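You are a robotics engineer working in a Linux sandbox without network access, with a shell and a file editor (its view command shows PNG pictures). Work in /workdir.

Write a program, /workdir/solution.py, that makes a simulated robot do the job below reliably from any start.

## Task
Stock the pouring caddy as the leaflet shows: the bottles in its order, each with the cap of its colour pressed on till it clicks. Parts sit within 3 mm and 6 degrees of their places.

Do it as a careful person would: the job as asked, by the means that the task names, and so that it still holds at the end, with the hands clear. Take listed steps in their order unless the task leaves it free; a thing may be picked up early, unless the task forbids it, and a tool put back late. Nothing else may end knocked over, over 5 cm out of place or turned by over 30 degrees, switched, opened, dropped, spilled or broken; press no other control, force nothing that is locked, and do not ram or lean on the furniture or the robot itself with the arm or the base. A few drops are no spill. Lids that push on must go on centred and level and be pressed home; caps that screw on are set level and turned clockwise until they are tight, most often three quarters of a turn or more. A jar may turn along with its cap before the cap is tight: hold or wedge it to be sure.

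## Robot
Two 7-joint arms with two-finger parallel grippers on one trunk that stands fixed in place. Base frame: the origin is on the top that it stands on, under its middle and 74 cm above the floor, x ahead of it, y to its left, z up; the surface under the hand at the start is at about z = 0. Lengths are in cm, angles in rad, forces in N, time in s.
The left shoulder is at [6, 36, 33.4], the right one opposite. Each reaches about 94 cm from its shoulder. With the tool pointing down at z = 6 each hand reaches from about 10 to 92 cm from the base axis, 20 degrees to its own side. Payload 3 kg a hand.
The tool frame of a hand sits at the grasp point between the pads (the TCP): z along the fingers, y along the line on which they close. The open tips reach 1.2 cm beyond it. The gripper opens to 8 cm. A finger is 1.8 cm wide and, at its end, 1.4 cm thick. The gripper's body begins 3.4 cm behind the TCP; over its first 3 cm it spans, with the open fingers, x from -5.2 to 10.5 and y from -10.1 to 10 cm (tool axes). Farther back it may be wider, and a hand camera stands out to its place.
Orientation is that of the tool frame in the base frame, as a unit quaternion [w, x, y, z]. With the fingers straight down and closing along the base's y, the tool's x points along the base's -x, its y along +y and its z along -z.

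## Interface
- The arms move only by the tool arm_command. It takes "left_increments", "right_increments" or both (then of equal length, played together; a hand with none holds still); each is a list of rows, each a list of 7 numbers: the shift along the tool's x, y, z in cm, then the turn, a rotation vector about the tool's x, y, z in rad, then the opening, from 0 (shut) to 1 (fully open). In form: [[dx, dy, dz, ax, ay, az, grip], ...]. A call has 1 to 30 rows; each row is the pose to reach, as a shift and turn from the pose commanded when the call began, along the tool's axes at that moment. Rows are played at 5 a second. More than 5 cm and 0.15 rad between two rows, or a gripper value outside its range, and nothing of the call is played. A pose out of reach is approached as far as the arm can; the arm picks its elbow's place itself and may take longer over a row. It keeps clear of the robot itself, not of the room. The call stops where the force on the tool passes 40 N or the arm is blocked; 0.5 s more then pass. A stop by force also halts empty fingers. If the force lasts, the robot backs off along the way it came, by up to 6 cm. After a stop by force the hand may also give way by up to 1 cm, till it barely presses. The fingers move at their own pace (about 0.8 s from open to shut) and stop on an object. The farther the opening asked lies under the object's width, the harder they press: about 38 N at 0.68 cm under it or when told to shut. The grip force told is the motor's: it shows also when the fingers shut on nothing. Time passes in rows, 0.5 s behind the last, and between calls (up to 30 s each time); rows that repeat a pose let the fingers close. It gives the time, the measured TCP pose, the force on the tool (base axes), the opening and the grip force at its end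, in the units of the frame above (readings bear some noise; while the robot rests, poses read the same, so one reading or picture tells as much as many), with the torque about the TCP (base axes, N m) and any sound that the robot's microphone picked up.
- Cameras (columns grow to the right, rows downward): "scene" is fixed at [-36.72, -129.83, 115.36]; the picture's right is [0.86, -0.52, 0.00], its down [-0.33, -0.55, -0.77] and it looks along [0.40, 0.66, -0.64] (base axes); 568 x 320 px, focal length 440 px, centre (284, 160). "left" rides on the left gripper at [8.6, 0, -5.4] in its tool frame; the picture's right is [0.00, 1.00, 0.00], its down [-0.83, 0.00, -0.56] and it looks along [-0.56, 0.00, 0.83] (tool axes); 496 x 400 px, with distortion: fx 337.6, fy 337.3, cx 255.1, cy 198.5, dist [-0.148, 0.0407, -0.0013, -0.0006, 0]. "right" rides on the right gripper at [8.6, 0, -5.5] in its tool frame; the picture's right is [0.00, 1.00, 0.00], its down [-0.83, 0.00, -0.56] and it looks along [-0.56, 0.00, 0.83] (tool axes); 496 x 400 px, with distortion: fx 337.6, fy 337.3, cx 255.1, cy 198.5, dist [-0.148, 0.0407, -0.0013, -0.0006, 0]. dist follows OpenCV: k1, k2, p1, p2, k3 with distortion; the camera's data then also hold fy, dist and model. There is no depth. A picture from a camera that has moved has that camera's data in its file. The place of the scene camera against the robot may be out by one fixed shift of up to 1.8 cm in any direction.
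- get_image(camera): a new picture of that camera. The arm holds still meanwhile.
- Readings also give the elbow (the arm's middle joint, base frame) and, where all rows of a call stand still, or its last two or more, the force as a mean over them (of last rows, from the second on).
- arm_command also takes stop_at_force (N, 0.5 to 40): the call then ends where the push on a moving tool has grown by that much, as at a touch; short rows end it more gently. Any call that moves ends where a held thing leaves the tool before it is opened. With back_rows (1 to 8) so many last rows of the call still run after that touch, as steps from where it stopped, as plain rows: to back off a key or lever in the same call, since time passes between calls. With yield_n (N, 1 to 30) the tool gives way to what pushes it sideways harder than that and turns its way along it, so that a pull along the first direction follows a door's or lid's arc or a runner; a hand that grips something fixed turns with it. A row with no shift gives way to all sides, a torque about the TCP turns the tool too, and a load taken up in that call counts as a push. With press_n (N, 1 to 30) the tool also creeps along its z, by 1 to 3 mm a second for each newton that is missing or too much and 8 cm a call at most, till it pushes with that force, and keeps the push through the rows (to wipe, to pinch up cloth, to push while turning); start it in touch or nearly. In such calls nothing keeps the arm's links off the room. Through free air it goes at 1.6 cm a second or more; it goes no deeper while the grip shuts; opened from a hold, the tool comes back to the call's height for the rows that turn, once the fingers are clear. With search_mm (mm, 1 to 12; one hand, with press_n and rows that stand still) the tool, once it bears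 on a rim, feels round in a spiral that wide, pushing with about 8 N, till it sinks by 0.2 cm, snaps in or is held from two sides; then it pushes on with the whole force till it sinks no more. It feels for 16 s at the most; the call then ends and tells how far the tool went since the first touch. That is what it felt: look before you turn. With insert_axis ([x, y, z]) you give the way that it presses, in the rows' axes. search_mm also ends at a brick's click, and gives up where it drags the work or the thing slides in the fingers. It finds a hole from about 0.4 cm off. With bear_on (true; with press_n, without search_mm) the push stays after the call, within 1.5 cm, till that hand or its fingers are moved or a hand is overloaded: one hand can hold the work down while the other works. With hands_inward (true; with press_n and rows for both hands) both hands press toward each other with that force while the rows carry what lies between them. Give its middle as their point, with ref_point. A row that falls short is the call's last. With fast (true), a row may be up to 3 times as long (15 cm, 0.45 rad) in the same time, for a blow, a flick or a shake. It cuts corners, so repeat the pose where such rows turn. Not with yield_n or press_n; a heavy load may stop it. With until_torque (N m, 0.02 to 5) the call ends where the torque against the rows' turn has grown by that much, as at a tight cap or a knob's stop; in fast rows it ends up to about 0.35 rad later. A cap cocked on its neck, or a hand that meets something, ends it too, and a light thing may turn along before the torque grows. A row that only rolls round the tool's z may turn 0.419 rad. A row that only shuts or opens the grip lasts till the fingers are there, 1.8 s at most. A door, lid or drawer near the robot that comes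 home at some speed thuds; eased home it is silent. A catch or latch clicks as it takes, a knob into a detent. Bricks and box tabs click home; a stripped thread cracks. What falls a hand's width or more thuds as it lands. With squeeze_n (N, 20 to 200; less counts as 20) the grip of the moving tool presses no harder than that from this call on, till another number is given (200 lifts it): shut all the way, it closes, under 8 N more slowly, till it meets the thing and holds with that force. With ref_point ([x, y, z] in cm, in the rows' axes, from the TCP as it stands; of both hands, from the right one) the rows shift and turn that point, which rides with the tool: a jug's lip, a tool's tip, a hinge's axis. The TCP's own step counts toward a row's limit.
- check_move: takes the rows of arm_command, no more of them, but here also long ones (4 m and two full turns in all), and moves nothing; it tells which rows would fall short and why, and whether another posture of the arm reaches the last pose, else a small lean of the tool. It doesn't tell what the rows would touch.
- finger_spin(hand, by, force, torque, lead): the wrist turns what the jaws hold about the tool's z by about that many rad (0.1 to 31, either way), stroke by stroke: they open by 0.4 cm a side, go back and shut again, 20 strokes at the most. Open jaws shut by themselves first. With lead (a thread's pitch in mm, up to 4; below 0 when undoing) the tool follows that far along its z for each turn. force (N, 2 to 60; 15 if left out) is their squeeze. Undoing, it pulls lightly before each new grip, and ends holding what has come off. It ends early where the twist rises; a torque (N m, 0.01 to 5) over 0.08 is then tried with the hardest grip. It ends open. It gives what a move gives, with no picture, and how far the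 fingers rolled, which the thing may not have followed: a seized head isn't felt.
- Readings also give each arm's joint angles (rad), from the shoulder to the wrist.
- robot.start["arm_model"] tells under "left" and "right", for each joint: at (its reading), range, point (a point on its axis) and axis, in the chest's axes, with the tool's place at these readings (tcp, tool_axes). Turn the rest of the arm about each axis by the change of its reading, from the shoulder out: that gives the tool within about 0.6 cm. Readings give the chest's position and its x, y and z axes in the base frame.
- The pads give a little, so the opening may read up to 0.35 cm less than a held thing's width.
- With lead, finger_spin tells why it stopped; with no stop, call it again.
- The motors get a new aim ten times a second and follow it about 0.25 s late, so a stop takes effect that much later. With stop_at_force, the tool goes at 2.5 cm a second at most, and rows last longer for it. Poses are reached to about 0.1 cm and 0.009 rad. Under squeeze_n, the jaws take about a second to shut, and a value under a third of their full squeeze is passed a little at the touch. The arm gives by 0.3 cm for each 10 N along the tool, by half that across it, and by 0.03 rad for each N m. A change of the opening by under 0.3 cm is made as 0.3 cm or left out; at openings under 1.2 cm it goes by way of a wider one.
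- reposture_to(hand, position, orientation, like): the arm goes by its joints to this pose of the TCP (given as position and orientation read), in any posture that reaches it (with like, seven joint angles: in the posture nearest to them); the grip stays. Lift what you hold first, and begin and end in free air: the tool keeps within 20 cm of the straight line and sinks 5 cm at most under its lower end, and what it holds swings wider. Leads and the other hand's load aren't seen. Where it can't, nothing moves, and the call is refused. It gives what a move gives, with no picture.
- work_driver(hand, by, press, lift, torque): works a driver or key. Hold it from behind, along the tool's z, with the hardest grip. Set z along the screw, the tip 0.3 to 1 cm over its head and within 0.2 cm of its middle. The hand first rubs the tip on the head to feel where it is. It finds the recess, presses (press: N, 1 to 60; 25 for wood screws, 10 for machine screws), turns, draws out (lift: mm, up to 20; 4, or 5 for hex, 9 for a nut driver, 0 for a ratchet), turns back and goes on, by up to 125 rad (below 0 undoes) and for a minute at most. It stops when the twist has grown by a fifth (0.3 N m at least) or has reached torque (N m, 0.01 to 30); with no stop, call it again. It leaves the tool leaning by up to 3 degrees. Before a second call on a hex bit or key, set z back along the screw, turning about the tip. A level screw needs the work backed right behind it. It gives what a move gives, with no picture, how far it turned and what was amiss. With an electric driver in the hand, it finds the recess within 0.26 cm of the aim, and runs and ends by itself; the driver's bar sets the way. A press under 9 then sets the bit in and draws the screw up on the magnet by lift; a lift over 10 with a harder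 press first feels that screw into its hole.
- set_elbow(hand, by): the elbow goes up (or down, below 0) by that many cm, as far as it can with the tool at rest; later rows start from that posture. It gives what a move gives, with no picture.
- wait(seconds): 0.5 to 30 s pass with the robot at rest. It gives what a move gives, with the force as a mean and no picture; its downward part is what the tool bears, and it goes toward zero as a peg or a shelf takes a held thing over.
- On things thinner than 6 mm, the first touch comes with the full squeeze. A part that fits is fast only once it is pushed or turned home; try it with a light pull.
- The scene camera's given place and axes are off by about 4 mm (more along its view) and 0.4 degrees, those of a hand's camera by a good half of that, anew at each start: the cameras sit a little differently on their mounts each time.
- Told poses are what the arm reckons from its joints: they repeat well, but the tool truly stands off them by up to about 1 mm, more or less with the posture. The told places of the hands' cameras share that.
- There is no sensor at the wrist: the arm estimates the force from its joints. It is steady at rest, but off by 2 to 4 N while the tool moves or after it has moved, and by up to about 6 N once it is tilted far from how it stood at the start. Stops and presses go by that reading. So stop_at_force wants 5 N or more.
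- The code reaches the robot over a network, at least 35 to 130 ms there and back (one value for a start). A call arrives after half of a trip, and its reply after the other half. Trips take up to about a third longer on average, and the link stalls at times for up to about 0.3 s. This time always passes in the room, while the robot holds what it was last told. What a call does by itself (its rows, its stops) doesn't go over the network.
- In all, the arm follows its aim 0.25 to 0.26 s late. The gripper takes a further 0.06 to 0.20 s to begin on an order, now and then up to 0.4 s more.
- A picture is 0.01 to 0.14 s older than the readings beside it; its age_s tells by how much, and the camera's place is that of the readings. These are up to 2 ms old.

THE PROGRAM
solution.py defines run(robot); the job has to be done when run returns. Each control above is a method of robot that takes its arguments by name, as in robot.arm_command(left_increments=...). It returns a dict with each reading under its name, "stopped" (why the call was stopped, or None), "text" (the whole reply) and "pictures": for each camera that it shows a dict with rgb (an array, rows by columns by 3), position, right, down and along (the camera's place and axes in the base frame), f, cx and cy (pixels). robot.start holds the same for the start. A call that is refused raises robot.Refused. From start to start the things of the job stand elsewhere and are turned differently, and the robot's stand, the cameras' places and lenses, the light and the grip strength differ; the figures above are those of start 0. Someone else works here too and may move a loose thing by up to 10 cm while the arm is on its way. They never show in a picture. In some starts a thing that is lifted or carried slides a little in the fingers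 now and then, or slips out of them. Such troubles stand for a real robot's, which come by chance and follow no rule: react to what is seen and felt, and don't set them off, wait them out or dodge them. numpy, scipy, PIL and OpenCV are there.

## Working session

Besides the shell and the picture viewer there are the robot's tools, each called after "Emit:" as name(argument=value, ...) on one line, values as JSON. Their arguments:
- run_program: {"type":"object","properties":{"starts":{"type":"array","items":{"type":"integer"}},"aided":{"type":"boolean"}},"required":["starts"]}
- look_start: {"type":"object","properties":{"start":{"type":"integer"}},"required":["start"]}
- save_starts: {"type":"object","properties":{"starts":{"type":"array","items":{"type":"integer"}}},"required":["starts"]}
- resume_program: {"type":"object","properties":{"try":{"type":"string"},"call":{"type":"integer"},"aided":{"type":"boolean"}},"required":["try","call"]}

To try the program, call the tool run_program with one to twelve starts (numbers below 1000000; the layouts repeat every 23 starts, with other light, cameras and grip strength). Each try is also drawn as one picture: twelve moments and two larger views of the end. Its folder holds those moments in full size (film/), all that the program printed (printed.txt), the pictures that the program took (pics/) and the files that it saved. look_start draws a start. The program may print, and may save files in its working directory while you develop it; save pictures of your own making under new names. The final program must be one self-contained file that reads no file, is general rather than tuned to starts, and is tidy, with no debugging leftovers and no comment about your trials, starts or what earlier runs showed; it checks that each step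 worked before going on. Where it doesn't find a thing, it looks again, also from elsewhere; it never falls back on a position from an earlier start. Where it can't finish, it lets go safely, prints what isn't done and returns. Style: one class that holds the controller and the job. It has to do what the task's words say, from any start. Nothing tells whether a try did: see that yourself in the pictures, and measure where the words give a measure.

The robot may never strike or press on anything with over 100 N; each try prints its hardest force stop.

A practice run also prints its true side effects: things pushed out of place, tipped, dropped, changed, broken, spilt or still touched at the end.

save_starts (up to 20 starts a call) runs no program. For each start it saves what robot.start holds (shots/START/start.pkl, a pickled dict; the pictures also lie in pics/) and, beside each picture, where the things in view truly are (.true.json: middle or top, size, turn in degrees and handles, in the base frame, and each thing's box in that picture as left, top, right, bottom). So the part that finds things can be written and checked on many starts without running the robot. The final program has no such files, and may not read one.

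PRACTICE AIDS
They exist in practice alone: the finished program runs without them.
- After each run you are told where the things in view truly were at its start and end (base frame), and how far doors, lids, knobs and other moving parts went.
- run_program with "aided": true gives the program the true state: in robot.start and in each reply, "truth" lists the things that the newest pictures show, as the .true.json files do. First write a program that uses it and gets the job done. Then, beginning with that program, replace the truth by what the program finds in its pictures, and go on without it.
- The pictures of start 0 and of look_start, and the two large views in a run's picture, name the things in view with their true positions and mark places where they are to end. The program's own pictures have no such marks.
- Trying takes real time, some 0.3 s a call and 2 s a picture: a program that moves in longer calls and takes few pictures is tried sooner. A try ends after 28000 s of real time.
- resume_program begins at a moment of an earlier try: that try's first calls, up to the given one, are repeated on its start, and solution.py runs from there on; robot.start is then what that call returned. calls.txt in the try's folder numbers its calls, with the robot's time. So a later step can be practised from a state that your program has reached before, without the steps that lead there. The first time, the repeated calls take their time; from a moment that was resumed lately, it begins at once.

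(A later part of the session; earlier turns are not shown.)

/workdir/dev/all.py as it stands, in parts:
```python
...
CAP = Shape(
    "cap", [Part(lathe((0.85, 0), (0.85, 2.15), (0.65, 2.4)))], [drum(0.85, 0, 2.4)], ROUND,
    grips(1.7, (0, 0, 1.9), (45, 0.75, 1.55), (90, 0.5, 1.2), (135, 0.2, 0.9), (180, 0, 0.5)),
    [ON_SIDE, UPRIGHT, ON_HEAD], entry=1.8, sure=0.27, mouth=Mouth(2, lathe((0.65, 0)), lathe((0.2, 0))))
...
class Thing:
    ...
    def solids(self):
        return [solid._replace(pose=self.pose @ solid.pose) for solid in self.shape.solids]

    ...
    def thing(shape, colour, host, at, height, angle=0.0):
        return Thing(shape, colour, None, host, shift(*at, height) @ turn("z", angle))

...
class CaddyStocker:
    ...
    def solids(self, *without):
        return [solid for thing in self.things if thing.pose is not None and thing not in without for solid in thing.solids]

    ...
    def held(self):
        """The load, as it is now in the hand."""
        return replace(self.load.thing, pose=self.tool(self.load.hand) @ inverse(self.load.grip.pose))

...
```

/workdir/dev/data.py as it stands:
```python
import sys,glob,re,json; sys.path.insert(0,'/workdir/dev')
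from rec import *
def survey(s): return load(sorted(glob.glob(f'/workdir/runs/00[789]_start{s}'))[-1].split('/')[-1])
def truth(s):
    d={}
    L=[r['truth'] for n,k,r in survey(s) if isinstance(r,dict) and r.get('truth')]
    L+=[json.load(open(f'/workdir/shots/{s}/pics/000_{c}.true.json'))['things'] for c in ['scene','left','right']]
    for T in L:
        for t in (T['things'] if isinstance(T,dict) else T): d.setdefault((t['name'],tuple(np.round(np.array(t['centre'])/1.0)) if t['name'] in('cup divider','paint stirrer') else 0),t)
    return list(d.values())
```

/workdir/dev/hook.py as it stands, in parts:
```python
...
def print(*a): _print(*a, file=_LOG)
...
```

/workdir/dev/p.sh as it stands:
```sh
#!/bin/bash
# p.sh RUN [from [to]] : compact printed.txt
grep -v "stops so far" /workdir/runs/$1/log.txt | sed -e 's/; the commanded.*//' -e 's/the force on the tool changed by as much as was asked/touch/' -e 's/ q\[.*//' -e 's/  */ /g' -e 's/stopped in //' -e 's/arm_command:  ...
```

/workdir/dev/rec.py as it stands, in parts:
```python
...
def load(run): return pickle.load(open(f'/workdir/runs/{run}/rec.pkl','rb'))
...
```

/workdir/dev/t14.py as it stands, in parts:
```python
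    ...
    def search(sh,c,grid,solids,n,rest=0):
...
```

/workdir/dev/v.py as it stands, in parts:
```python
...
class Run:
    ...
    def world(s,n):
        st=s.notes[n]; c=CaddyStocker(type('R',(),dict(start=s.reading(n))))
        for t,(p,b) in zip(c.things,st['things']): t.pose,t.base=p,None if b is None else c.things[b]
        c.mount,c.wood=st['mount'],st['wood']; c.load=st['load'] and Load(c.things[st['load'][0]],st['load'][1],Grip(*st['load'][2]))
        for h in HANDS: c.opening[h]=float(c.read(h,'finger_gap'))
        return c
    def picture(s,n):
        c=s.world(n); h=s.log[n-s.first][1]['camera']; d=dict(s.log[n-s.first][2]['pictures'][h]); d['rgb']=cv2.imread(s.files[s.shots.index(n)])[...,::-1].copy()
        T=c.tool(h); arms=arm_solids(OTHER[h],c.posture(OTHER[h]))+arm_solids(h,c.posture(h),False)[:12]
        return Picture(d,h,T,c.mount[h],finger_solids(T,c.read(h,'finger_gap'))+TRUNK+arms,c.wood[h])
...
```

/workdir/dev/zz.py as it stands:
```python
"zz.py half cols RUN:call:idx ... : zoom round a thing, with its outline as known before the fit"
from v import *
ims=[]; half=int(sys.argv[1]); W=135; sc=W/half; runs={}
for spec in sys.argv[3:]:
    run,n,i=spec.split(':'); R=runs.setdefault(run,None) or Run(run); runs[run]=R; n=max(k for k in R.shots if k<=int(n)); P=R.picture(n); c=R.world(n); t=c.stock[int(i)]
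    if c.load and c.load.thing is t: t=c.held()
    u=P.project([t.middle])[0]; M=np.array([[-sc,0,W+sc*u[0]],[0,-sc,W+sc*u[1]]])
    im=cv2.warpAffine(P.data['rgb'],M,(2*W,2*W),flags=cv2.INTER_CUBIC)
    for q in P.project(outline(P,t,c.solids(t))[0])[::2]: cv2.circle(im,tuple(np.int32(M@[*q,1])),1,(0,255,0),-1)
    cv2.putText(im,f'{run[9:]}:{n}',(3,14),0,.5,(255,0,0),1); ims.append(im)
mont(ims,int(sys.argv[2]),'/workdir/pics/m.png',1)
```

```bash
cd /workdir && export OMP_NUM_THREADS=1 OPENBLAS_NUM_THREADS=1 && sed -n 120,200p dev/hook.py; dev/p.sh 017_start15 355 420 | head -60
```

```text
        r = super().glide(hand, *goals, **options)
        if r and "falls short" in r: self.say("SHORT", six_of(inverse(goals[-1]) @ self.tool(hand)), self.posture(hand))
        if self._rim is not None and options.get("stride") == 0.2:
            d = six_of(inverse(self._rim) @ self.held().pose); g = six_of(inverse(self._rim) @ goals[-1] @ inverse(self.load.grip.pose))
            self.say(f"edge at {d[:3]} {(d[3:] * 57.3).round(1)} lag {(d - g)[:3]} F {self._rim[:3, :3].T @ self.read(hand, 'wrist_force')}")
        return r

    def check_seat(self, thing, pictures):
        super().check_seat(thing, pictures)
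        self.say("seated", thing, thing in self.done, _scores[-1], self._fit.pose is not None and six_of(inverse(thing.goal) @ self._fit.pose) * (1, 1, 1, 57.3, 57.3, 57.3), self.err(thing) if len(pictures) == 1 else "")

    def sight_seated(self, thing, pictures):
        self._fit = super().sight_seated(thing, pictures); return self._fit

    def locate(self, thing, pictures, grid):
        t = _time.process_time(); _scores.append(None); super().locate(thing, pictures, grid)
        self.say("locate", thing, _scores[-1], thing.pose is not None and f"{thing.middle} lean {np.degrees(lean(thing.pose)):.0f} level {thing.is_level} base {thing.base}", self.err(thing), f"cpu {_time.process_time() - t:.0f}")

    def face(self, thing):
        _open.clear(); old = thing.pose; super().face(thing)
        self.say("face", thing, np.array(_open), f"lean {np.degrees(lean(old)):.0f} -> {np.degrees(lean(thing.pose)):.0f}", self.err(thing))

    def inspect(self):
        print(f"== [{self.robot.n}] inspect"); self.current = None; super().inspect()

    def step(self, thing):
        self.current = thing
        if not self.load:
            st = self.plain(); index = self.things.index
            st.update(reading={k: v for k, v in self.reading.items() if k not in ("pictures", "truth")}, opening=dict(self.opening), done=[index(t) for t in self.done], faced=[index(t) for t in self.faced],
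                      last_seen={index(t): v for t, v in self.last_seen.items()}, room=[tuple(s) for s in self.room_solids], grid=(self.grid[0, 0], self.grid[-1, -1]), free=np.packbits(self.free),
                      data={k: v for k, v in self.pad_views["left"][0].data.items() if k != "rgb"}, thing=index(thing))
            self.states[self.robot.n] = st
        print(f"== [{self.robot.n}] t={self.reading['clock']:.0f} real={_time.time() - self.t0:.0f} {thing}")
        super().step(thing)

    def restore(self, st):
        T = self.things
        for t, (pose, base) in zip(T, st["things"]): t.pose, t.base = pose, None if base is None else T[base]
        self.load = st["load"] and Load(T[st["load"][0]], st["load"][1], Grip(*st["load"][2]))
        self.mount, self.wood, self.opening = st["mount"], st["wood"], st["opening"]
        self.reading = {**st["reading"], **self.reading}
        self.done, self.last_seen = {T[i] for i in st["done"]}, {T[i]: v for i, v in st["last_seen"].items()}
        self.faced = {T[i] for i in st['faced']} if 'faced' in st else {t for t in self.stock if t.shape is not CAP}
        self.room_solids = [Solid(*s) for s in st["room"]]
        self.grid = table_grid(st["grid"][0], st["grid"][1] + CELL / 2)
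        self.free = np.unpackbits(st["free"])[:self.grid[..., 0].size].reshape(self.grid.shape[:2]).astype(bool)
        view = Picture({**st["data"], "rgb": np.zeros((400, 496, 3), np.uint8)}, "left", np.eye(4), CAMERA, [])
        self.pad_views = {h: [view] * 5 for h in HANDS}

    def start_up(self):
        if not _STATE: super().start_up()

    def survey(self):
        if _STATE: return self.restore(_STATE)
        super().survey()
        print("survey: missing", [str(t) for t in self.things if t.pose is None], "caddy", self.caddy.middle)

    def put_in(self, thing):
        i = self.stock.index(thing)
        if thing in self.done or _STATE and i + 3 < _STATE["thing"]: return
        if _ONLY is None or i in _ONLY: super().put_in(thing)

    def work(self):
        global PASSES
        if _ONLY is not None: PASSES = 1
        super().work()


def run(robot):
    r = _Recorder(robot, _FIRST)
    c = _Dev(r)
    try:
        c.work()
    except Exception:
        _tb.print_exc(file=_LOG); _tb.print_exc(file=__import__("sys").stdout)
    _print("not done:", [str(t) for t in c.stock if t not in c.done])
    _print(f"END calls {r.n} t={c.reading['clock']:.0f} real={_time.time() - c.t0:.0f} cpu={_time.process_time():.0f}")
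    _pickle.dump(dict(log=r.log, first=r.first, notes=c.notes, states=c.states), open("rec.pkl", "wb"))


 [356] resight red cap 0.63 d [0.03 -0.01 0.11 0.1 0.35 -0. ]
 [359] resight red cap 0.62 d [-0.04 0.01 0. -0.37 -1.26 -0. ]
 [360] settle x0 miss [0.01 -0.06 0.03] rot [0.01 0.34 0.26] red cap err [-0.02 -0. 0.05] tilt 88
 [362] put seat [35.43 -1.72 9.1 ] cost 5.7
 [369] aim [0.45 0.6 ] gap 1.57 dgrip [0.12 -0. 0.24] [0.01 -8.06 -0.04] dhost [-0.03 -0.07 0.03] red cap err [-0.16 0.11 0.01] tilt 2 red bottle err [0.01 -0.09 0.03] ti
 [372] aim [0.32 0.39] gap 1.57 dgrip [-0.01 -0. -0.01] [0.01 -0.08 -0. ] dhost [-0.02 0. 0. ] red cap err [-0.19 0.12 -0.1 ] tilt 6 red bottle err [-0.01 -0.09 0.03] til
 [373] settle x0 miss [-0.02 -0.01 0.04] rot [0.15 0.21 0.27] 
 [374] STOP row 3 (right hand): touch
 [375] TEXT the right tool went since the first touch: [0.03, 0.09, 0.01]
 [376] STOP row 2 (right hand): touch
red cap: the red cap does not go in
== [377] t=547 real=711 red cap
 [377] put seat [35.39 -1.79 9.13] cost 4.8
 [381] aim [0.32 0.5 ] gap 1.57 dgrip [-0.17 -0. 0. ] [0.01 5.94 0.02] dhost [-0.04 0.08 -0.01] red cap err [-0.33 -0.05 -0.05] tilt 6 red bottle err [-0.05 -0.01 0.02] t
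 [384] aim [0.33 0.67] gap 1.57 dgrip [0.04 -0. 0.1 ] [-0.03 -5.11 0.07] dhost [0.06 0.01 0.04] red cap err [-0.33 -0.08 -0.03] tilt 0 red bottle err [0.01 0. 0.06] tilt 
 [389] settle x4 miss [-0.07 0. -0.07] rot [-0.09 -0.3 -0.01] 
 [390] STOP row 3 (right hand): touch
 [391] TEXT the right tool went since the first touch: [0.12, 0.5, 0.08]
red cap: the red cap does not go in
 [393] SHORT [-0.15 -0.09 0.44 -0. -0. 0. ] [0.01 0.39 0.77 2.1 0.07 1.33 -2.62]
== [393] t=582 real=796 red cap
 [393] put seat [35.41 -1.7 9.16] cost 4.3
 [396] aim [0.11 0.3 ] gap 1.54 dgrip [-0.21 -0. -0.33] [0.03 -1.26 -0.02] dhost [-0.04 0. -0.03] red cap err [0.62 0.22 -0.19] tilt 66 red bottle err [-0.03 0. 0.03] til
 [399] aim [0.23 0.31] gap 1.54 dgrip [-0.15 0. -0.15] [-0.02 1.6 0.01] dhost [-0.01 0.01 0.03] red cap err [0.55 0.18 0.05] tilt 64 red bottle err [-0.04 0.01 0.05] tilt
 [401] settle x1 miss [-0.01 0.03 -0.05] rot [0.05 0.05 -0.09] 
 [402] STOP row 4 (right hand): touch
 [403] TEXT the right tool went since the first touch: [-0.6, 0.13, 0.05]
 [404] STOP row 3 (right hand): touch
red cap: the red cap does not go in
== [405] t=609 real=855 red cap
 [405] put stopover [37.15 32.96 0.85] cost 11.6
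 [409] aim [0.18 0.17] gap 1.54 dgrip [-0. 0. -0.] [-0.01 -0.06 -0.01] dhost None red cap err [-0.34 0.23 0.77] tilt 7 
 [412] aim [0.18 0.19] gap 1.54 dgrip [-0. 0. -0.] [-0. -0.03 -0. ] dhost None red cap err [-0.32 0.2 0.82] tilt 7 
 [413] SHORT [0.78 0.08 -0.38 -0. 0. 0. ] [0.77 1.11 0.31 1.29 0.88 0.86 1.05]
red cap: the right arm falls short
 [414] SHORT [-0.8 -0. 0.35 0.01 -0. 0. ] [0.74 0.87 0.32 1.42 0.86 0.93 1.16]
== [414] t=625 real=881 red cap
 [414] put stopover [37.15 32.96 0.85] cost 10.5
 [418] aim [0.12 0.11] gap 1.54 dgrip [-0. 0. -0.] [-0. -0. -0.] dhost None red cap err [-0.39 0.29 0.76] tilt 1 
```

```bash
cd /workdir/dev && export OMP_NUM_THREADS=1 OPENBLAS_NUM_THREADS=1 && python3 zz.py 50 4 017_start15:369:7 017_start15:372:7 017_start15:381:7 017_start15:384:7 && cd .. && sed -n 150,300p src/40_vision.py
```

```text
            like = likeness(tones_of(rgb[own]) - picture.wood, thing.colour if part.colour == "own" else part.colour)
            inside, outside = np.maximum(like[:, 1:-9], like[:, 3:-7]), like[:, 8:-2]
            scores[own] *= (0.3 + 0.7 * inside) * (1 - 0.7 * outside)
    return scores, offsets[5:-5] + 0.5 * (before - after) / np.minimum(before - 2 * here + after, -1e-6)


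def fit(thing, pictures, solids, spread, axes=np.eye(4)):
    """The pose in which the thing's edges match the pictures best, and how well, from 0 to 1.

    spread tells how far the present pose may be off: shifts along and turns about the axes,
    which pass through the thing's middle unless they are given with an origin of their own.
    """
    pivot = axes if axes[:3, 3].any() else shift(*thing.middle) @ axes
    spread, start, moved = np.array(spread, float), thing.pose, np.zeros(6)
    for first in (True, False, False):
        thing = replace(thing, pose=pivot @ motion(moved * spread) @ inverse(pivot) @ start)
        nudges = [pivot @ motion(step) @ inverse(pivot) for step in 1e-3 * np.diag(spread)]
        seen = [(picture, *outline(picture, thing, solids)) for picture in pictures if picture.shows(thing.probes).any()]
        seen = [view for view in seen if len(view[1]) > 10]
        if not seen:
            return Fit(0.0, start)
        jacobian = np.vstack([np.transpose([((picture.project(carry(nudge, points)) - picture.project(points)) * normals).sum(1) * 1e3
                                            for nudge in nudges]) for picture, points, normals, _ in seen])
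        span = int(np.clip(2.5 * norm(jacobian).max(), 5, 40)) if first else 5
        scores, offsets = (np.vstack(column) for column in zip(*(edge_profiles(view[0], thing, *view[1:], span) for view in seen)))
        rows, step = np.arange(len(scores)), np.zeros(6)
        if first:
            guesses = np.random.default_rng(0).normal(size=(1200, 6)) * np.linspace(0, 1.5, 1200)[:, None] * (spread > 0)
            blurred = ndimage.grey_dilation(scores, structure=-0.9 / (1 + span / 4) * np.abs(np.arange(-span // 3, span // 3 + 1))[None])
            columns = np.clip(np.rint(guesses @ jacobian.T).astype(int) + span, 0, 2 * span)
            step = guesses[np.argmax(blurred[rows, columns].mean(1) - 0.004 * norm(guesses) ** 2)]
        for width in (2.5, 2.0, 1.5, 1.2, 1.0):
            pull = scores * np.exp(-0.5 * ((offsets - (jacobian @ step)[:, None]) / width) ** 2)
            weights, targets = pull.max(1), offsets[rows, pull.argmax(1)]
            weighted = jacobian.T * weights / 1.5 ** 2
            step = np.linalg.solve(weighted @ jacobian + np.eye(6), weighted @ targets - moved)
        moved = moved + step
    return Fit(weights.sum() / (len(weights) + 5), pivot @ motion(moved * spread) @ inverse(pivot) @ start)


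def sight(thing, pictures, solids, spread, axes=np.eye(4), trust=0.0):
    """Like fit, with a score that also counts how well the thing's colour fills its outline, or else only by the share trust."""
    found = fit(thing, pictures, solids, spread, axes)
    probes = carry(found.pose, thing.shape.probes)
    fill = np.concatenate([likeness(picture.tones(probes), thing.colour)[picture.shows(probes, solids)] for picture in pictures])
    return found._replace(score=found.score * (trust + (1 - trust) * fill.sum() / (len(fill) + 1)))


def best_of(sightings):
    return max(sightings, key=lambda sighting: sighting.score, default=Fit(0.0, None))


def clearest(expected, *others):
    """The expected sighting, unless another is clearly better."""
    best = best_of(others)
    return best if best.score > 1.25 * expected.score + 0.02 else expected


def sliding(thing, reach):
    """The spread of a thing that may have slid and turned on a level surface."""
    is_round = thing.shape.spins == ROUND and abs(thing.pose[2, 2]) > 0.9
    return reach, reach, 0, 0, 0, 0 if is_round else reach / (0.4 + 0.6 * thing.shape.radius)


def tumbling(thing, reach):
    """The spread of a thing that may have moved in any way, and its axes."""
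    roll = 0 if thing.shape.spins == ROUND else reach / (0.4 + 0.6 * norm(thing.shape.points[:, :2]).max())
    swing = reach / (0.4 + 0.6 * thing.shape.radius)
    return (reach, reach, reach * (0.6 + 0.25 * thing.shape.radius), swing, swing, roll), thing.pose @ shift(*thing.shape.middle)


@lru_cache(40)
def colour_mask(picture, colour):
    """How like the colour each pixel is; birch, which has the table's tone, must also stand out as a light strip."""
    tones = np.float32(tones_of(picture.rgb) - picture.wood)
    mask = likeness(tones, colour)
    if colour == "birch":
        mask *= ramp(cv2.morphologyEx(cv2.medianBlur(tones[..., 2], 5), cv2.MORPH_TOPHAT, disc(25)), 0.10, 0.14)
    return np.float32(mask)


def colour_map(pictures, colour, grid, height, solids, views=1, alike=()):
    """How like the colour the pictures show the grid's points, raised to a height: less in too few views, nan in none.

    alike are solids of the same colour; a view does not count for points in front of them.
    """
    points = grid + height * UP
    coarse = points[::2, ::2].reshape(-1, 3)
    total, seen = np.zeros((2, *grid.shape[:2]), np.float32)
    for picture in pictures:
        shown = picture.shows(coarse, solids)
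        shown[shown] = picture.shows(2 * coarse[shown] - picture.eye, alike) if alike else True
        shown = shown.reshape(points[::2, ::2].shape[:2]).repeat(2, 0).repeat(2, 1)[:grid.shape[0], :grid.shape[1]]
        if shown.any():
            total[shown] += sample(colour_mask(picture, colour), picture.project(points[shown]))
            seen += shown
    return total / np.where(seen, np.maximum(seen, views), np.nan)


def best_footprints(votes, grid, corners, angles, count):
    """The poses on the grid in which a footprint has most votes inside it and fewest around it."""
    size = int(norm(corners[:, :2]).max() / CELL) + 4
    scores = []
    for angle in angles:
        cells = carry(turn("z", angle), corners)[:, 1::-1] / CELL + size
        inside = cv2.fillConvexPoly(np.zeros((2 * size + 1,) * 2, np.float32), cv2.convexHull(np.int32(cells * 16)), 1, shift=4)
        ring = cv2.dilate(inside, np.ones((7, 7))) - cv2.dilate(inside, np.ones((3, 3)))
        scores.append(cv2.filter2D(np.nan_to_num(votes), -1, inside / inside.sum() - ring / ring.sum(), borderType=cv2.BORDER_CONSTANT))
    best, angle = np.max(scores, axis=0), np.take(angles, np.argmax(scores, axis=0))
    peaks = np.argwhere((best == ndimage.maximum_filter(best, 9)) & (best > max(0.08, 0.4 * best.max())))
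    return [shift(*grid[i, j]) @ turn("z", angle[i, j]) for i, j in sorted(peaks.tolist(), key=lambda peak: -best[tuple(peak)])[:count]]


def likely_poses(thing, rest, pictures, grid, solids, count):
    """The poses of that rest in which the pictures have the thing's colour."""
    corners = carry(rest, thing.shape.points)
    votes = colour_map(pictures, thing.colour, grid, corners[:, 2].min() + min(np.ptp(corners[:, 2]) / 2, 4), solids)
    steps = 1 if thing.shape.spins == ROUND and abs(rest[2, 2]) > 0.9 else int(6 + thing.shape.radius)
    flips = around(1 if thing.shape.spins > 1 and rest[2, 2] > 0.9 or thing.shape is CAP else 2)
    return [pose @ turn("z", flip) @ rest for pose in best_footprints(votes, grid, corners, around(steps) / 2, count) for flip in flips]


def misfit(shape, poses, solids):
    """For each pose how far a thing of that shape floats or is sunk; the solids have holes, so sinking into them counts less."""
    points = carry(poses, shape.skin)
    over_table, over_solids = points[..., 2].min(1), Solids(solids).room(points, np.zeros(1))
    return np.max([np.minimum(over_table, over_solids), -over_table, -0.3 * over_solids], axis=0)


def tumbled_poses(thing, pictures, grid, solids, alike):
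    """Poses of any kind in which the pictures have the thing's colour: random tries, of which the best of each place breed."""
    shape, rng = thing.shape, np.random.default_rng(0)
    heights = np.arange(0.15, 13, CELL)
    cloud = np.nan_to_num(np.dstack([colour_map(pictures, thing.colour, grid, height, solids, 2.5, alike) for height in heights]))
    origin = grid[0, 0] + heights[0] * UP
    seeds = origin + CELL * np.argwhere(cloud >= 0.6 * ndimage.uniform_filter(cloud, (3, 3, 1)).max())
    body = np.vstack([part.points for part in shape.parts if part.colour != "white"])
    centre, half = (body.max(0) + body.min(0)) / 2, np.ptp(body, axis=0) / 2
    rim = body[rng.permutation(len(body))[:40]] - centre
    inner, outer = np.vstack([rim * (1 - 0.25 / half.clip(0.3)), shape.probes[:30] - centre]), rim * (1 + 0.6 / half)

    def colour_at(points):
        return ndimage.map_coordinates(cloud, ((carry(poses, points) - origin) / CELL).T, order=1, mode="nearest").mean(0)

    poses = motion(np.c_[seeds[rng.integers(len(seeds), size=12000)], Rotation.random(12000, rng).as_rotvec()])
    for step in (1.0, 0.7, 0.5, 0.3, 0.2, 0):
        costs = 0.5 * colour_at(outer) - colour_at(inner)
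        poses, costs = poses[np.argsort(costs)[:2000]], np.sort(costs)[:2000]
        poses = poses[np.argsort(costs + 0.1 * misfit(shape, poses @ shift(*-centre), solids))]
        places = np.c_[poses[:, :3, 3] / (2 + shape.radius), 1.2 * poses[:, :3, 2] * np.sign(poses[:, :1, 2])]
        poses = poses[np.sort(np.unique(np.rint(places), axis=0, return_index=True)[1])[:100]]
```

View /workdir/pics/m.png

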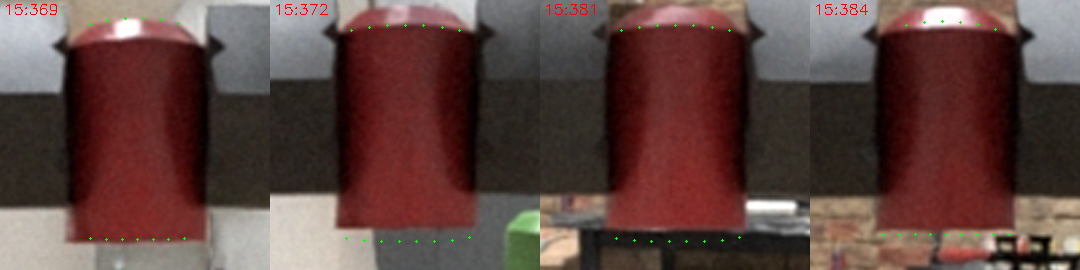

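```bash
cd /workdir && ls runs | sed 's/_start.*//' | uniq -c | tr '\n' ' '; cat > dev/t50.py <<'E'
import re,glob,sys,numpy as np
n=0
for f in sorted(glob.glob('/workdir/runs/0*/log.txt')):
    r=f.split('/')[3]
    if r[:3] in ('015',) or r[:3]<sys.argv[1]: continue
    prev=''
    for l in open(f):
        if 'STOP' in l or ': the ' in l and not l.startswith(' '): prev='S'
        if '] pick ' in l: prev=''
        m=re.search(r'\[(\d+)\] aim (\[.*?\])? ?gap ([\d.]+) dgrip \[(.*?)\] \[(.*?)\] dhost (\[.*?\]|None) (.*?err \[.*?\] tilt \d+)?',l)
        if not m: continue
        n+=1
        d=np.array(m[4].split(),float); a=np.array(m[5].split(),float)
        if (abs(d).max()>0.12 or abs(a).max()>2.5) and not prev: print(r,m[1],re.sub(' +',' ',f'{m[2]} {d} {a.round(1)} {m[7]}'))
print(n)
E
python3 dev/t50.py 010 | cut -c1-170 | head -70
```

```text
      1 003       1 004       1 005       1 006       2 007      11 008      10 009       1 010       1 011       3 012       1 013      12 014       6 015      10 016       6 017 014_start0 318 [0.31 0.42] [ 0.07 -0.01 -0.01] [ 0. -2.6 0. ] None
014_start0 345 [0.37 0.53] [0.11 0.01 0.24] [ 0. -7.8 0. ] green bottle err [-0.04 -0.04 -0. ] tilt 0
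014_start1 286 [0.37 0.63] [0.1 0. 0.19] [ 0. -6.4 -0. ] red cap err [-0.06 -0.01 0.04] tilt 1
014_start1 289 [0.32 0.5 ] [-0.14 0. 0.01] [-0. 3.4 0. ] red cap err [-0.16 0.02 0.03] tilt 6
014_start10 239 [0.41 0.54] [0.1 0. 0.22] [-0. -7.3 0.1] green bottle err [-0. 0.11 0.01] tilt 0
014_start10 268 [0.42 0.57] [0.07 0. 0.17] [-0. -6.3 -0.1] red cap err [-0.01 0.13 -0.07] tilt 1
014_start11 121 [0.15 0.26] [ 0.07 -0. 0.36] [ 0. -0.4 -0. ] purple bottle err [-0.03 0.06 0.02] tilt 0
014_start2 154 [0.2 0.28] [0. 0. 0.41] [ 0.2 -3. 0. ] orange bottle err [-0.05 -0.1 0.08] tilt 3
014_start2 180 [0.22 0.35] [ 0.02 -0. 0.47] [ 0.2 -0. 0. ] blue bottle err [ 0. -0.04 0.1 ] tilt 0
014_start2 295 [0.37 0.49] [0.09 0. 0.17] [ 0.1 -6.4 -0.1] red cap err [ 0.12 -0.1 0.04] tilt 0
014_start2 298 [0.4 0.65] [-0. 0. 0.05] [-0.1 -2.9 0.1] red cap err [ 0.2 -0.06 -0.01] tilt 6
014_start2 517 [0.09 0.22] [0.05 0. 0.33] [-0. -0.4 0.3] white split cup err [ 0.01 -0.09 0.04] tilt 0
014_start3 549 [0.08 0.36] [ 0.05 -0.01 -0.23] [ 0. -0.8 0. ] None
014_start3 859 [0.01 0.28] [-0. 0. -0.19] [-0. -0.3 0. ] orange cap err [-0.04 -0.12 0.03] tilt 90
014_start4 140 [0.32 0.51] [0.04 0.01 0.26] [ 0.1 2.9 -0. ] purple bottle err [0.08 0.02 0.07] tilt 3
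014_start4 261 [0.07 0.12] [ 0.09 -0. -0.03] [ 0. -3.6 0. ] None
014_start4 283 [0.3 0.53] [0.13 0. 0.21] [ 0.1 -6.3 -0.1] green bottle err [-0.01 0.06 -0. ] tilt 0
014_start4 314 [0.48 0.67] [ 0.07 0. -0.1 ] [-0. -3.4 0. ] red cap err [ 0.03 -0.01 0.05] tilt 88
014_start4 342 [0.41 0.61] [ 0.09 -0. 0.2 ] [ 0. -8. -0.] red cap err [0.03 0.04 0.02] tilt 1
014_start4 433 [0.44 0.62] [0.12 0. 0.2 ] [ 0. -5.1 0. ] purple bottle err [0.06 0.02 0.01] tilt 0
014_start4 464 [0.25 0.37] [0.09 0. 0.18] [ 0. -6.4 0. ] orange bottle err [ 0.03 -0.02 0.01] tilt 0
014_start5 430 [0.41 0.58] [0.11 0. 0.23] [ 0. -7.6 0. ] red cap err [-0.17 0.03 -0.07] tilt 2
014_start5 433 [0.23 0.45] [-0.16 0. -0.01] [ 0.1 4.5 -0.1] red cap err [-0.18 0.07 0.01] tilt 6
014_start6 306 [0.41 0.54] [0.09 0.01 0.22] [ 0. -8. -0.] green bottle err [ 0.09 -0.01 0. ] tilt 0
014_start6 309 [0.28 0.39] [-0.07 -0. -0.13] [-0. 0.1 0. ] green bottle err [ 0.05 -0.02 0.03] tilt 0
014_start6 389 [0.45 0.62] [ 0.1 -0. 0.22] [ 0. -7.9 -0.1] red cap err [-0.03 0.02 -0.01] tilt 2
014_start6 392 [0.29 0.39] [-0.08 0. -0.14] [ 0. 0.9 -0. ] red cap err [-0.03 0.09 0.11] tilt 5
014_start6 420 [0.32 0.42] [ 0.09 0. -0.16] [-0. -2.7 0. ] yellow cap err [-0.02 -0.04 0.11] tilt 90
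014_start6 724 [0.16 0.22] [ 0.14 0. -0.12] [-0.2 0.8 0. ] pink strainer err [-0.08 -0.05 0.17] tilt 1
014_start7 484 [0.39 0.56] [0.1 0.01 0.2 ] [-0. -7. 0.] red cap err [-0.13 -0.04 -0.06] tilt 1
014_start7 487 [0.33 0.54] [-0.17 0. 0.01] [ 0. 3.7 -0. ] red cap err [-0.19 0. -0. ] tilt 5
014_start7 927 [0.26 0.37] [ 0.08 0.01 -0.19] [-0.3 0.1 0. ] pink strainer err [-0.03 0.03 0.18] tilt 1
014_start7 955 [0.04 0.38] [ 0.01 -0.06 -0.12] [ 1.5 15.5 0. ] sky measuring cup err [ 0.35 -0.34 -0.31] tilt 31
014_start7 958 [0.14 0.21] [-0.11 0.08 -0.33] [-1. 11.7 0.6] sky measuring cup err [ 0.04 -0.09 0.11] tilt 15
014_start8 254 [0.43 0.61] [ 0.11 -0. 0.22] [-0.1 -7.8 -0. ] green bottle err [-0.09 0.01 -0.01] tilt 0
014_start8 690 [0.17 0.29] [ 0.24 -0. -0.09] [-0. -0.1 -0. ] pink strainer err [-0.02 0. 0.15] tilt 0
014_start9 568 [0.3 0.47] [0.12 0. 0.17] [ 0.1 -4.7 -0.1] red cap err [-0.09 0.04 -0.02] tilt 2
014_start9 1095 [0.27 0.39] [ 0.12 -0. -0.14] [ 0.2 0. -0. ] pink strainer err [-0.09 0.03 0.07] tilt 0
016_start1 55 [0.14 0.44] [-0.01 -0. -0.07] [-0.3 6.4 0. ] white split cup err [-0.01 0.07 0.12] tilt 5
016_start13 86 [0.58 0.75] [-0.08 -0. 0.04] [ 0.1 -5. 0. ] teal divider err [-0.31 0.03 -0.2 ] tilt 0
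016_start16 159 [0.28 0.44] [ 0.14 0. -0.09] [-0. 0.1 -0. ] pink strainer err [0.03 0.07 0.15] tilt 0
016_start16 194 [0.38 0.51] [-0.16 -0.01 0.03] [ 0.3 1.3 -0.1] sky measuring cup err [-0.05 0.18 0.05] tilt 1
016_start6 175 [0.26 0.37] [ 0.14 -0. -0.1 ] [-0.1 0.9 0. ] pink strainer err [-0.1 0. 0.2] tilt 1
016_start8 225 [0.73 0.77] [ 0.01 -0.01 0.01] [-0. 2.6 0.1] black canvas err [-0.13 -0.25 0.07] tilt 3
016_start8 257 [0.32 0.5 ] [ 0.14 -0. -0.19] [-0.1 -0.1 -0. ] pink strainer err [-0. 0.07 0.1 ] tilt 0
017_start1 185 [0.15 0.36] [0.56 0. 0.77] [-0. -2.5 0. ] green bottle err [0.13 0.03 0.01] tilt 3
017_start1 641 [0.15 0.47] [0.22 0. 0.28] [-0. -3.7 0. ] red cap err [ 0.28 0.19 -0. ] tilt 11
017_start1 989 [0.25 0.38] [0.02 0.01 0.24] [ 0.2 -0.5 -0. ] white split cup err [ 0.06 -0.02 0.06] tilt 0
017_start15 78 [0.12 0.38] [ 0.01 -0.02 0.25] [ 0.6 -8.9 -0.3] green bottle err [-0.04 0.04 0.1 ] tilt 8
017_start15 310 [0.45 0.65] [ 0.08 -0. 0.16] [ 0. -5.7 0. ] green bottle err [-0.04 -0.02 0.03] tilt 0
017_start15 369 [0.45 0.6 ] [ 0.12 -0. 0.24] [ 0. -8.1 -0. ] red cap err [-0.16 0.11 0.01] tilt 2
017_start18 493 [0.26 0.35] [0.09 0. 0.16] [ 0. -5.4 -0. ] orange cap err [-0.14 -0.01 0. ] tilt 0
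017_start18 569 [0.46 0.77] [ 0.12 -0.01 -0.05] [ 0. -3.6 0. ] None
017_start20 335 [0.36 0.37] [ 0. 0.01 -0. ] [0. 2.5 0. ] blue bottle err [ 0.01 -0.06 0.02] tilt 3
017_start20 403 [0.48 0.66] [ 0.08 -0. 0.17] [ 0. -6.5 -0. ] green bottle err [ 0.16 -0.05 0.02] tilt 0
017_start20 519 [0.41 0.57] [ 0.11 -0. 0.18] [ 0.1 -7.1 -0. ] red cap err [-0.13 0.01 -0.01] tilt 2
017_start20 753 [0.5 0.65] [-0.04 -0. -0.09] [0. 3.6 0. ] blue bottle err [ 0.12 -0.05 0.04] tilt 0
017_start5 398 [0.09 0.22] [-0.43 -0.04 -0.5 ] [-0.2 -5.7 0.1] orange bottle err [ 0.36 -0.01 0.81] tilt 12
017_start5 744 [0.47 0.65] [ 0.03 0.01 -0.06] [-0. -2.5 0. ] None
017_start5 999 [0.26 0.35] [ 0.1 0.04 -0.21] [-0.3 0.5 0.2] pink strainer err [-0.09 0.06 0.21] tilt 75
017_start5 1434 [0.22 0.39] [ 0.05 -0.01 0.08] [-0.5 -5.1 0.4] orange bottle err [0.06 0.02 0.13] tilt 4
017_start6 421 [0.42 0.58] [0.1 0. 0.19] [ 0. -7.6 -0.1] green bottle err [0.05 0.09 0.02] tilt 0
017_start6 520 [0.48 0.64] [ 0.07 -0. 0.19] [ 0. -7.7 -0. ] red cap err [-0.1 0.13 -0.03] tilt 2
017_start6 763 [0.59 0.79] [ 0.05 0. -0.13] [-0. -2.4 0. ] None
1075
```

```bash
cd /workdir && sed -n 1,150p src/40_vision.py; cat dev/v.py | head -60
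```

```text
# ------------------------------------------------------------------------------------ vision

# A tone is (log red/green, log blue/green, log brightness), taken against the table's own tone.
WOOD = np.array([0.17, -0.29, 5.1])
# Glossy things mirror the table, so each colour lies on a ray from it: the ray's end, where on it
# the colour sets in, and its range of brightness.
COLOURS = {
    "green": ((-0.43, -0.20), 0.35, (-2, 2)), "red": ((0.78, 0.18), 0.30, (-2, 2)),
    "yellow": ((-0.03, -0.75), 0.35, (-0.9, 2)), "purple": ((0.08, 0.82), 0.45, (-2, 2)),
    "orange": ((0.12, -0.30), 0.45, (-0.9, 2)), "blue": ((-0.52, 0.58), 0.55, (-2, 2)),
    "pink": ((0.36, 0.52), 0.45, (-2, 2)), "sky": ((-0.38, 0.43), 0.68, (-2, 2)),
    "teal": ((-0.64, 0.21), 0.40, (-2, 2)), "white": ((-0.15, 0.24), 0.55, (-0.6, 2)),
    "black": ((-0.14, 0.30), 0.55, (-3, -0.5)), "brown": ((0.02, 0.17), 0.40, (-3, -0.2))}
MUTED = ("white", "black", "brown")
# Woods lie in a patch round a tone instead.
WOODS = {"wood": ((0, 0), 0.12, -0.9), "birch": ((0.04, -0.02), 0.16, -1.2)}
CELL = 0.4  # Side of a cell in maps of the table.
CLEAR_AHEAD, CLEAR_ASIDE = 49, 102  # Where nothing has been seen, furniture is assumed from this far on.
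TRUST = 0.35  # What edges count without the colour, for a thing that is expected there.
Fit = namedtuple("Fit", "score pose")


def tones_of(rgb):
    logs = np.log(rgb + 10)
    return np.stack([logs[..., 0] - logs[..., 1], logs[..., 2] - logs[..., 1], logs.mean(-1)], axis=-1)


def ramp(values, middle, width):
    return np.clip((values - middle) / width + 0.5, 0, 1)


def likeness(tones, colour):
    """How much tones are like a colour, from 0 to 1."""
    if colour in WOODS:
        middle, width, darkest = WOODS[colour]
        return ramp(-norm(tones[..., :2] - middle), -width, 0.06) * ramp(tones[..., 2], darkest, 0.3)
    end, onset, (darkest, lightest) = COLOURS[colour]
    length = np.hypot(*end)
    along = (tones[..., 0] * end[0] + tones[..., 1] * end[1]) / length
    aside = (tones[..., 0] * end[1] - tones[..., 1] * end[0]) / length
    like = ramp(along / length, onset, 0.25) * ramp(0.06 + 0.17 * along - np.abs(aside), 0, 0.08)
    if colour in MUTED:
        like *= ramp(-along, -length - 0.14, 0.08)
    return like * ramp(tones[..., 2], darkest, 0.2) * ramp(-tones[..., 2], -lightest, 0.2)


def sample(image, pixels):
    flat = pixels.reshape(-1, 2).astype(np.float32)
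    rows = np.resize(flat, (len(flat) // 512 + 1, 512, 2))
    values = cv2.remap(image, rows, None, cv2.INTER_LINEAR, borderMode=cv2.BORDER_REPLICATE)
    return values.reshape(-1, *image.shape[2:])[:len(flat)].reshape(pixels.shape[:-1] + image.shape[2:])


@dataclass(eq=False)
class Picture:
    """A hand camera's picture, with the tool's pose and the parts of the robot that may hide things."""
    data: dict
    hand: str
    tool: np.ndarray
    mount: np.ndarray
    robot: list
    wood: np.ndarray = field(default_factory=WOOD.copy)

    @property
    def eye(self):
        return (self.tool @ self.mount)[:3, 3]

    @cached_property
    def rgb(self):
        return cv2.GaussianBlur(np.asarray(self.data["rgb"], np.float32), (0, 0), 0.6)

    def project(self, points):
        x, y, depth = carry(inverse(self.tool @ self.mount), points).T
        x, y = (np.clip(value / np.maximum(depth, 1e-3), -3, 3) for value in (x, y))
        k1, k2, p1, p2, k3 = self.data["dist"]
        r2 = x * x + y * y
        gain = 1 + r2 * (k1 + r2 * (k2 + r2 * k3)) + 2 * (p1 * y + p2 * x)
        return np.c_[(x * gain + p2 * r2) * self.data["f"] + self.data["cx"], (y * gain + p1 * r2) * self.data["fy"] + self.data["cy"]]

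    def shows(self, points, solids=()):
        """Which points are in the frame and not hidden by the robot or by the solids."""
        pixels = self.project(points)
        shown = ((pixels > 3) & (pixels < np.array(np.shape(self.data["rgb"])[1::-1]) - 4)).all(1)
        for hiders, grow in ((self.robot, 0.15), (solids, -0.07)):
            if len(hiders) and shown.any():
                shown[shown] = ~Solids(hiders).hide(self.eye, points[shown], grow)
        return shown

    def tones(self, points):
        return tones_of(sample(self.rgb, self.project(points))) - self.wood

    def balance(self, solids):
        """Measures the table's tone in this picture's light."""
        points = table_grid((0, self.eye[1] - 40), (46, self.eye[1] + 40), 1.0).reshape(-1, 3)
        tones = self.tones(points[self.shows(points, solids)]) + self.wood
        for width in (0.16, 0.12, 0.08):
            near = tones[norm(tones[:, :2] - self.wood[:2]) < width]
            if len(near) > 60:
                self.wood = np.median(near[near[:, 2] > np.percentile(near[:, 2], 80) - 0.35], axis=0)


def disc(size):
    return cv2.getStructuringElement(cv2.MORPH_ELLIPSE, (size, size))


def table_grid(low, high, cell=CELL):
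    return np.stack(np.meshgrid(np.arange(low[0], high[0], cell), np.arange(low[1], high[1], cell), 0.0, indexing="ij"), -1)[:, :, 0]


def outline(picture, thing, solids):
    """Where the thing's edges should be seen: points, their outward normals in the picture, their parts."""
    eye = carry(inverse(thing.pose), [picture.eye])[0]
    pieces = []
    for index, part in enumerate(thing.shape.parts):
        ahead = unit(np.clip(eye, part.points.min(0), part.points.max(0)) - eye)
        right = unit(np.cross(ahead, (0.31, 0.53, 0.79)))
        rays = (part.points - eye) @ np.c_[right, np.cross(ahead, right), ahead]
        hull = cv2.convexHull(np.float32(1000 * rays[:, :2] / rays[:, 2:]), returnPoints=False).ravel()
        corners = part.points[np.r_[hull, hull[0]]]
        sides = np.diff(corners, axis=0)
        run = np.r_[0, np.cumsum(norm(np.cross(sides, unit(corners[:-1] + sides / 2 - eye))))]
        step = max(3 * norm(part.points.mean(0) - eye) / picture.data["f"], run[-1] / 130)
        places = np.interp(np.arange(step / 2, run[-1], step), run, np.arange(len(run)))
        side = places.astype(int)
        pieces.append((corners[side] + sides[side] * (places - side)[:, None], unit(sides[side]), np.full(len(side), index)))
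    points, tangents, parts = (np.concatenate(column) for column in zip(*pieces))
    points, tangents = carry(thing.pose, points), tangents @ thing.pose[:3, :3].T
    shown = picture.shows(points, list(solids) + thing.solids)
    points, tangents = points[shown], tangents[shown]
    along = unit(picture.project(points + 0.01 * tangents) - picture.project(points))
    return points, np.c_[along[:, 1], -along[:, 0]], parts[shown]


def edge_profiles(picture, thing, points, normals, parts, span):
    """Along each normal, pixel by pixel: how much the picture has the wanted edge, and its exact offset."""
    offsets = np.arange(-span - 5, span + 6)
    pixels = picture.project(points)[:, None] + offsets[:, None] * normals[:, None]
    sideways = np.c_[-normals[:, 1], normals[:, 0]][:, None]
    rgb = sum(sample(picture.rgb, pixels + step * sideways) for step in (-1.3, 0, 1.3)) / 3
    change = np.gradient(rgb, axis=1)
    slope = norm(change)
    before, here, after = slope[:, 4:-6], slope[:, 5:-5], slope[:, 6:-4]
    strength = here / (rgb[:, 5:-5].mean(-1) + 40)
    scores = strength ** 2 / (strength ** 2 + 0.04 ** 2) * (0.8 + 0.2 * np.tanh(strength / 0.2)) * (here >= before) * (here > after)
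    for index, part in enumerate(thing.shape.parts):
        own = parts == index
        if part.light:
            scores[own] *= np.where(change[own, 5:-5].sum(-1) * part.light < 0, 1, 0.2)
        if part.colour:
            like = likeness(tones_of(rgb[own]) - picture.wood, thing.colour if part.colour == "own" else part.colour)
"v.py RUN a:b|i,j cols scale [crop=x0,y0,x1,y1] [draw] : montage of a run's pictures -> pics/m.png"
from lib import *
import os
class Run:
    def __init__(s,name):
        s.dir=sorted(glob.glob(f'/workdir/runs/{name}'))[-1]; d=pickle.load(open(s.dir+'/rec.pkl','rb')); s.log,s.first,s.notes,s.states=d['log'],d['first'],dict(d['notes']),d['states']
        s.files=sorted((f for f in glob.glob(s.dir+'/pics/*.png') if not os.path.basename(f).startswith('000')),key=lambda f:int(os.path.basename(f).split('_')[0]))
        s.shots=[i+s.first for i,(n,k,r) in enumerate(s.log) if n=='get_image']; s.files=s.files[-len(s.shots):]
    def reading(s,n):
        rd={}
        for nm,k,r in s.log[:n-s.first+1]:
            if isinstance(r,dict): rd.update(r)
        return rd
    def world(s,n):
        st=s.notes[n]; c=CaddyStocker(type('R',(),dict(start=s.reading(n))))
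        for t,(p,b) in zip(c.things,st['things']): t.pose,t.base=p,None if b is None else c.things[b]
        c.mount,c.wood=st['mount'],st['wood']; c.load=st['load'] and Load(c.things[st['load'][0]],st['load'][1],Grip(*st['load'][2]))
        for h in HANDS: c.opening[h]=float(c.read(h,'finger_gap'))
        return c
    def picture(s,n):
        c=s.world(n); h=s.log[n-s.first][1]['camera']; d=dict(s.log[n-s.first][2]['pictures'][h]); d['rgb']=cv2.imread(s.files[s.shots.index(n)])[...,::-1].copy()
        T=c.tool(h); arms=arm_solids(OTHER[h],c.posture(OTHER[h]))+arm_solids(h,c.posture(h),False)[:12]
        return Picture(d,h,T,c.mount[h],finger_solids(T,c.read(h,'finger_gap'))+TRUNK+arms,c.wood[h])
    def truth(s,n): return s.log[n-s.first][2].get('truth')
    def pick(s,spec):
        if ':' in spec: a,b=map(int,spec.split(':')); return [n for n in s.shots if a<=n<=b]
        return [min(s.shots,key=lambda n:abs(n-int(k))) for k in spec.split(',')]
if __name__=='__main__':
    R=Run(sys.argv[1]); ims=[]; sc=float(sys.argv[4]); o=dict((a+'=').split('=')[:2] for a in sys.argv[5:])
    for n in R.pick(sys.argv[2]):
        P=R.picture(n); c=R.world(n)
        T=[t for t in c.things if t.pose is not None and t is not c.leaflet]+([c.held()] if c.load and c.load.hand==P.hand else []) if 'draw' in o else []
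        im=cv2.resize(P.data['rgb'],None,fx=sc,fy=sc,interpolation=cv2.INTER_CUBIC if sc>1 else cv2.INTER_AREA)
        for t in T:
            if P.shows(t.probes).any():
                pts=outline(P,t,c.solids(t))[0]
                for u in (P.project(pts)+.5)*sc-.5 if len(pts) else []: cv2.circle(im,tuple(np.int32(u*16)),10,(0,255,0),-1,shift=4)
        im=np.ascontiguousarray(im[::-1,::-1])
        if 'crop' in o: x0,y0,x1,y1=(int(int(v)*sc) for v in o['crop'].split(',')); im=im[y0:y1,x0:x1].copy()
        cv2.putText(im,str(n),(3,14),0,.5,(255,0,0),1); ims.append(im)
    mont(ims,int(sys.argv[3]),'/workdir/pics/m.png',1)
```

```bash
cd /workdir/dev && export OMP_NUM_THREADS=1 OPENBLAS_NUM_THREADS=1 && cat lib.py | head -30; cat > t51.py <<'E'
from v import *
import re
cases=[]
for f in sorted(glob.glob('/workdir/runs/01[47]_*/log.txt')):
    r=f.split('/')[3]; first=False; L=[]
    for l in open(f):
        if '] pick ' in l: first='cap' in l.split('[')[1]
        if 'STOP' in l: first=False
        m=re.search(r'\[(\d+)\] aim ',l)
        if m and first: L.append(int(m[1])); first=False
    try: R=Run(r)
    except Exception as e: print(r,e); continue
    for n in L:
        c=R.world(n)
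        if c.load and not c.load.grip.loose and c.load.thing.shape is CAP:
            P=R.picture(n); cases.append((r,n,c.load.thing.colour,c.held().pose,P.data,P.hand,P.tool,P.mount,[tuple(s) for s in P.robot],P.wood,[tuple(s) for s in c.solids()]))
pickle.dump(cases,open('capaims.pkl','wb')); print(len(cases))
E
python3 t51.py
```

```text
import sys,glob; sys.path.insert(0,'/workdir/dev')
from data import *
exec(compile(''.join(open(_f).read() for _f in sorted(glob.glob('/workdir/src/[0-9]*.py'))),'/workdir/dev/all.py','exec')); open('/workdir/dev/all.py','w').write(''.join(open(_f).read() for _f in sorted(glob.glob('/workdir/src/[0-9]*.py'))))
np.set_printoptions(precision=2,suppress=True,linewidth=220)
KINDS={'pouring caddy':(CADDY,'brown',0),'split cup':(SPLIT_CUP,'white',90),'cup divider':(DIVIDER,'teal',90),'paint stirrer':(STIRRER,'table',0),'measuring cup':(MEASURING_CUP,'sky',0),'flower strainer':(STRAINER,'pink',0),'small black canvas':(CANVAS,'black',0)}
def true_thing(t):
    n=t['name']
    if n.endswith('paint bottle'): sh,c,a=BOTTLE,n.split()[0],0
    elif n.endswith('spout cap'): sh,c,a=CAP,n.split()[0],0
    elif n in KINDS: sh,c,a=KINDS[n]
    else: return None
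    return Thing(sh,c,shift(*t['centre'])@turn('z',np.radians(t['yaw']+a))@turn('y',-np.radians(t['tilt']) if t['tilt']>20 else 0)@shift(*-sh.middle))
def true_things(s): return [t for t in map(true_thing,truth(s)) if t]
def tool_of(rd,h):
    T=shift(*rd[h+'_position']); T[:3,:3]=Rotation.from_quat(np.roll(rd[h+'_orientation'],-1)).as_matrix(); return T
def pictures_of(log,mounts=None):
    out=[]
    for i,c,p,rd,_ in pics(log):
        if c=='scene': continue
        T=tool_of(rd,c); o=OTHER[c]
        P=Picture(p,c,T,(mounts or {}).get(c,CAMERA),finger_solids(T,rd[c+'_finger_gap'])+TRUNK+arm_solids(o,np.array(rd[o+'_joint angles']))+arm_solids(c,np.array(rd[c+'_joint angles']),False)[:12])
        P.balance([]); P.index=i; P.rd=rd; out.append(P)
    return out
def draw(P,things,solids=(),sc=2,crop=None,col=(0,255,0)):
    im=cv2.resize(P.data['rgb'],None,fx=sc,fy=sc,interpolation=cv2.INTER_CUBIC); al=[]
    for t in things:
        pts,n,_=outline(P,t,solids); uv=(P.project(pts)+.5)*sc-.5 if len(pts) else np.zeros((0,2)); al.append(uv)
        for u in uv: cv2.circle(im,tuple(np.int32(u*16)),12,col,-1,shift=4)
    if crop:
        c=np.vstack(al).mean(0).astype(int); im=cv2.copyMakeBorder(im,crop,crop,crop,crop,0)[c[1]:c[1]+2*crop,c[0]:c[0]+2*crop]
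133
```

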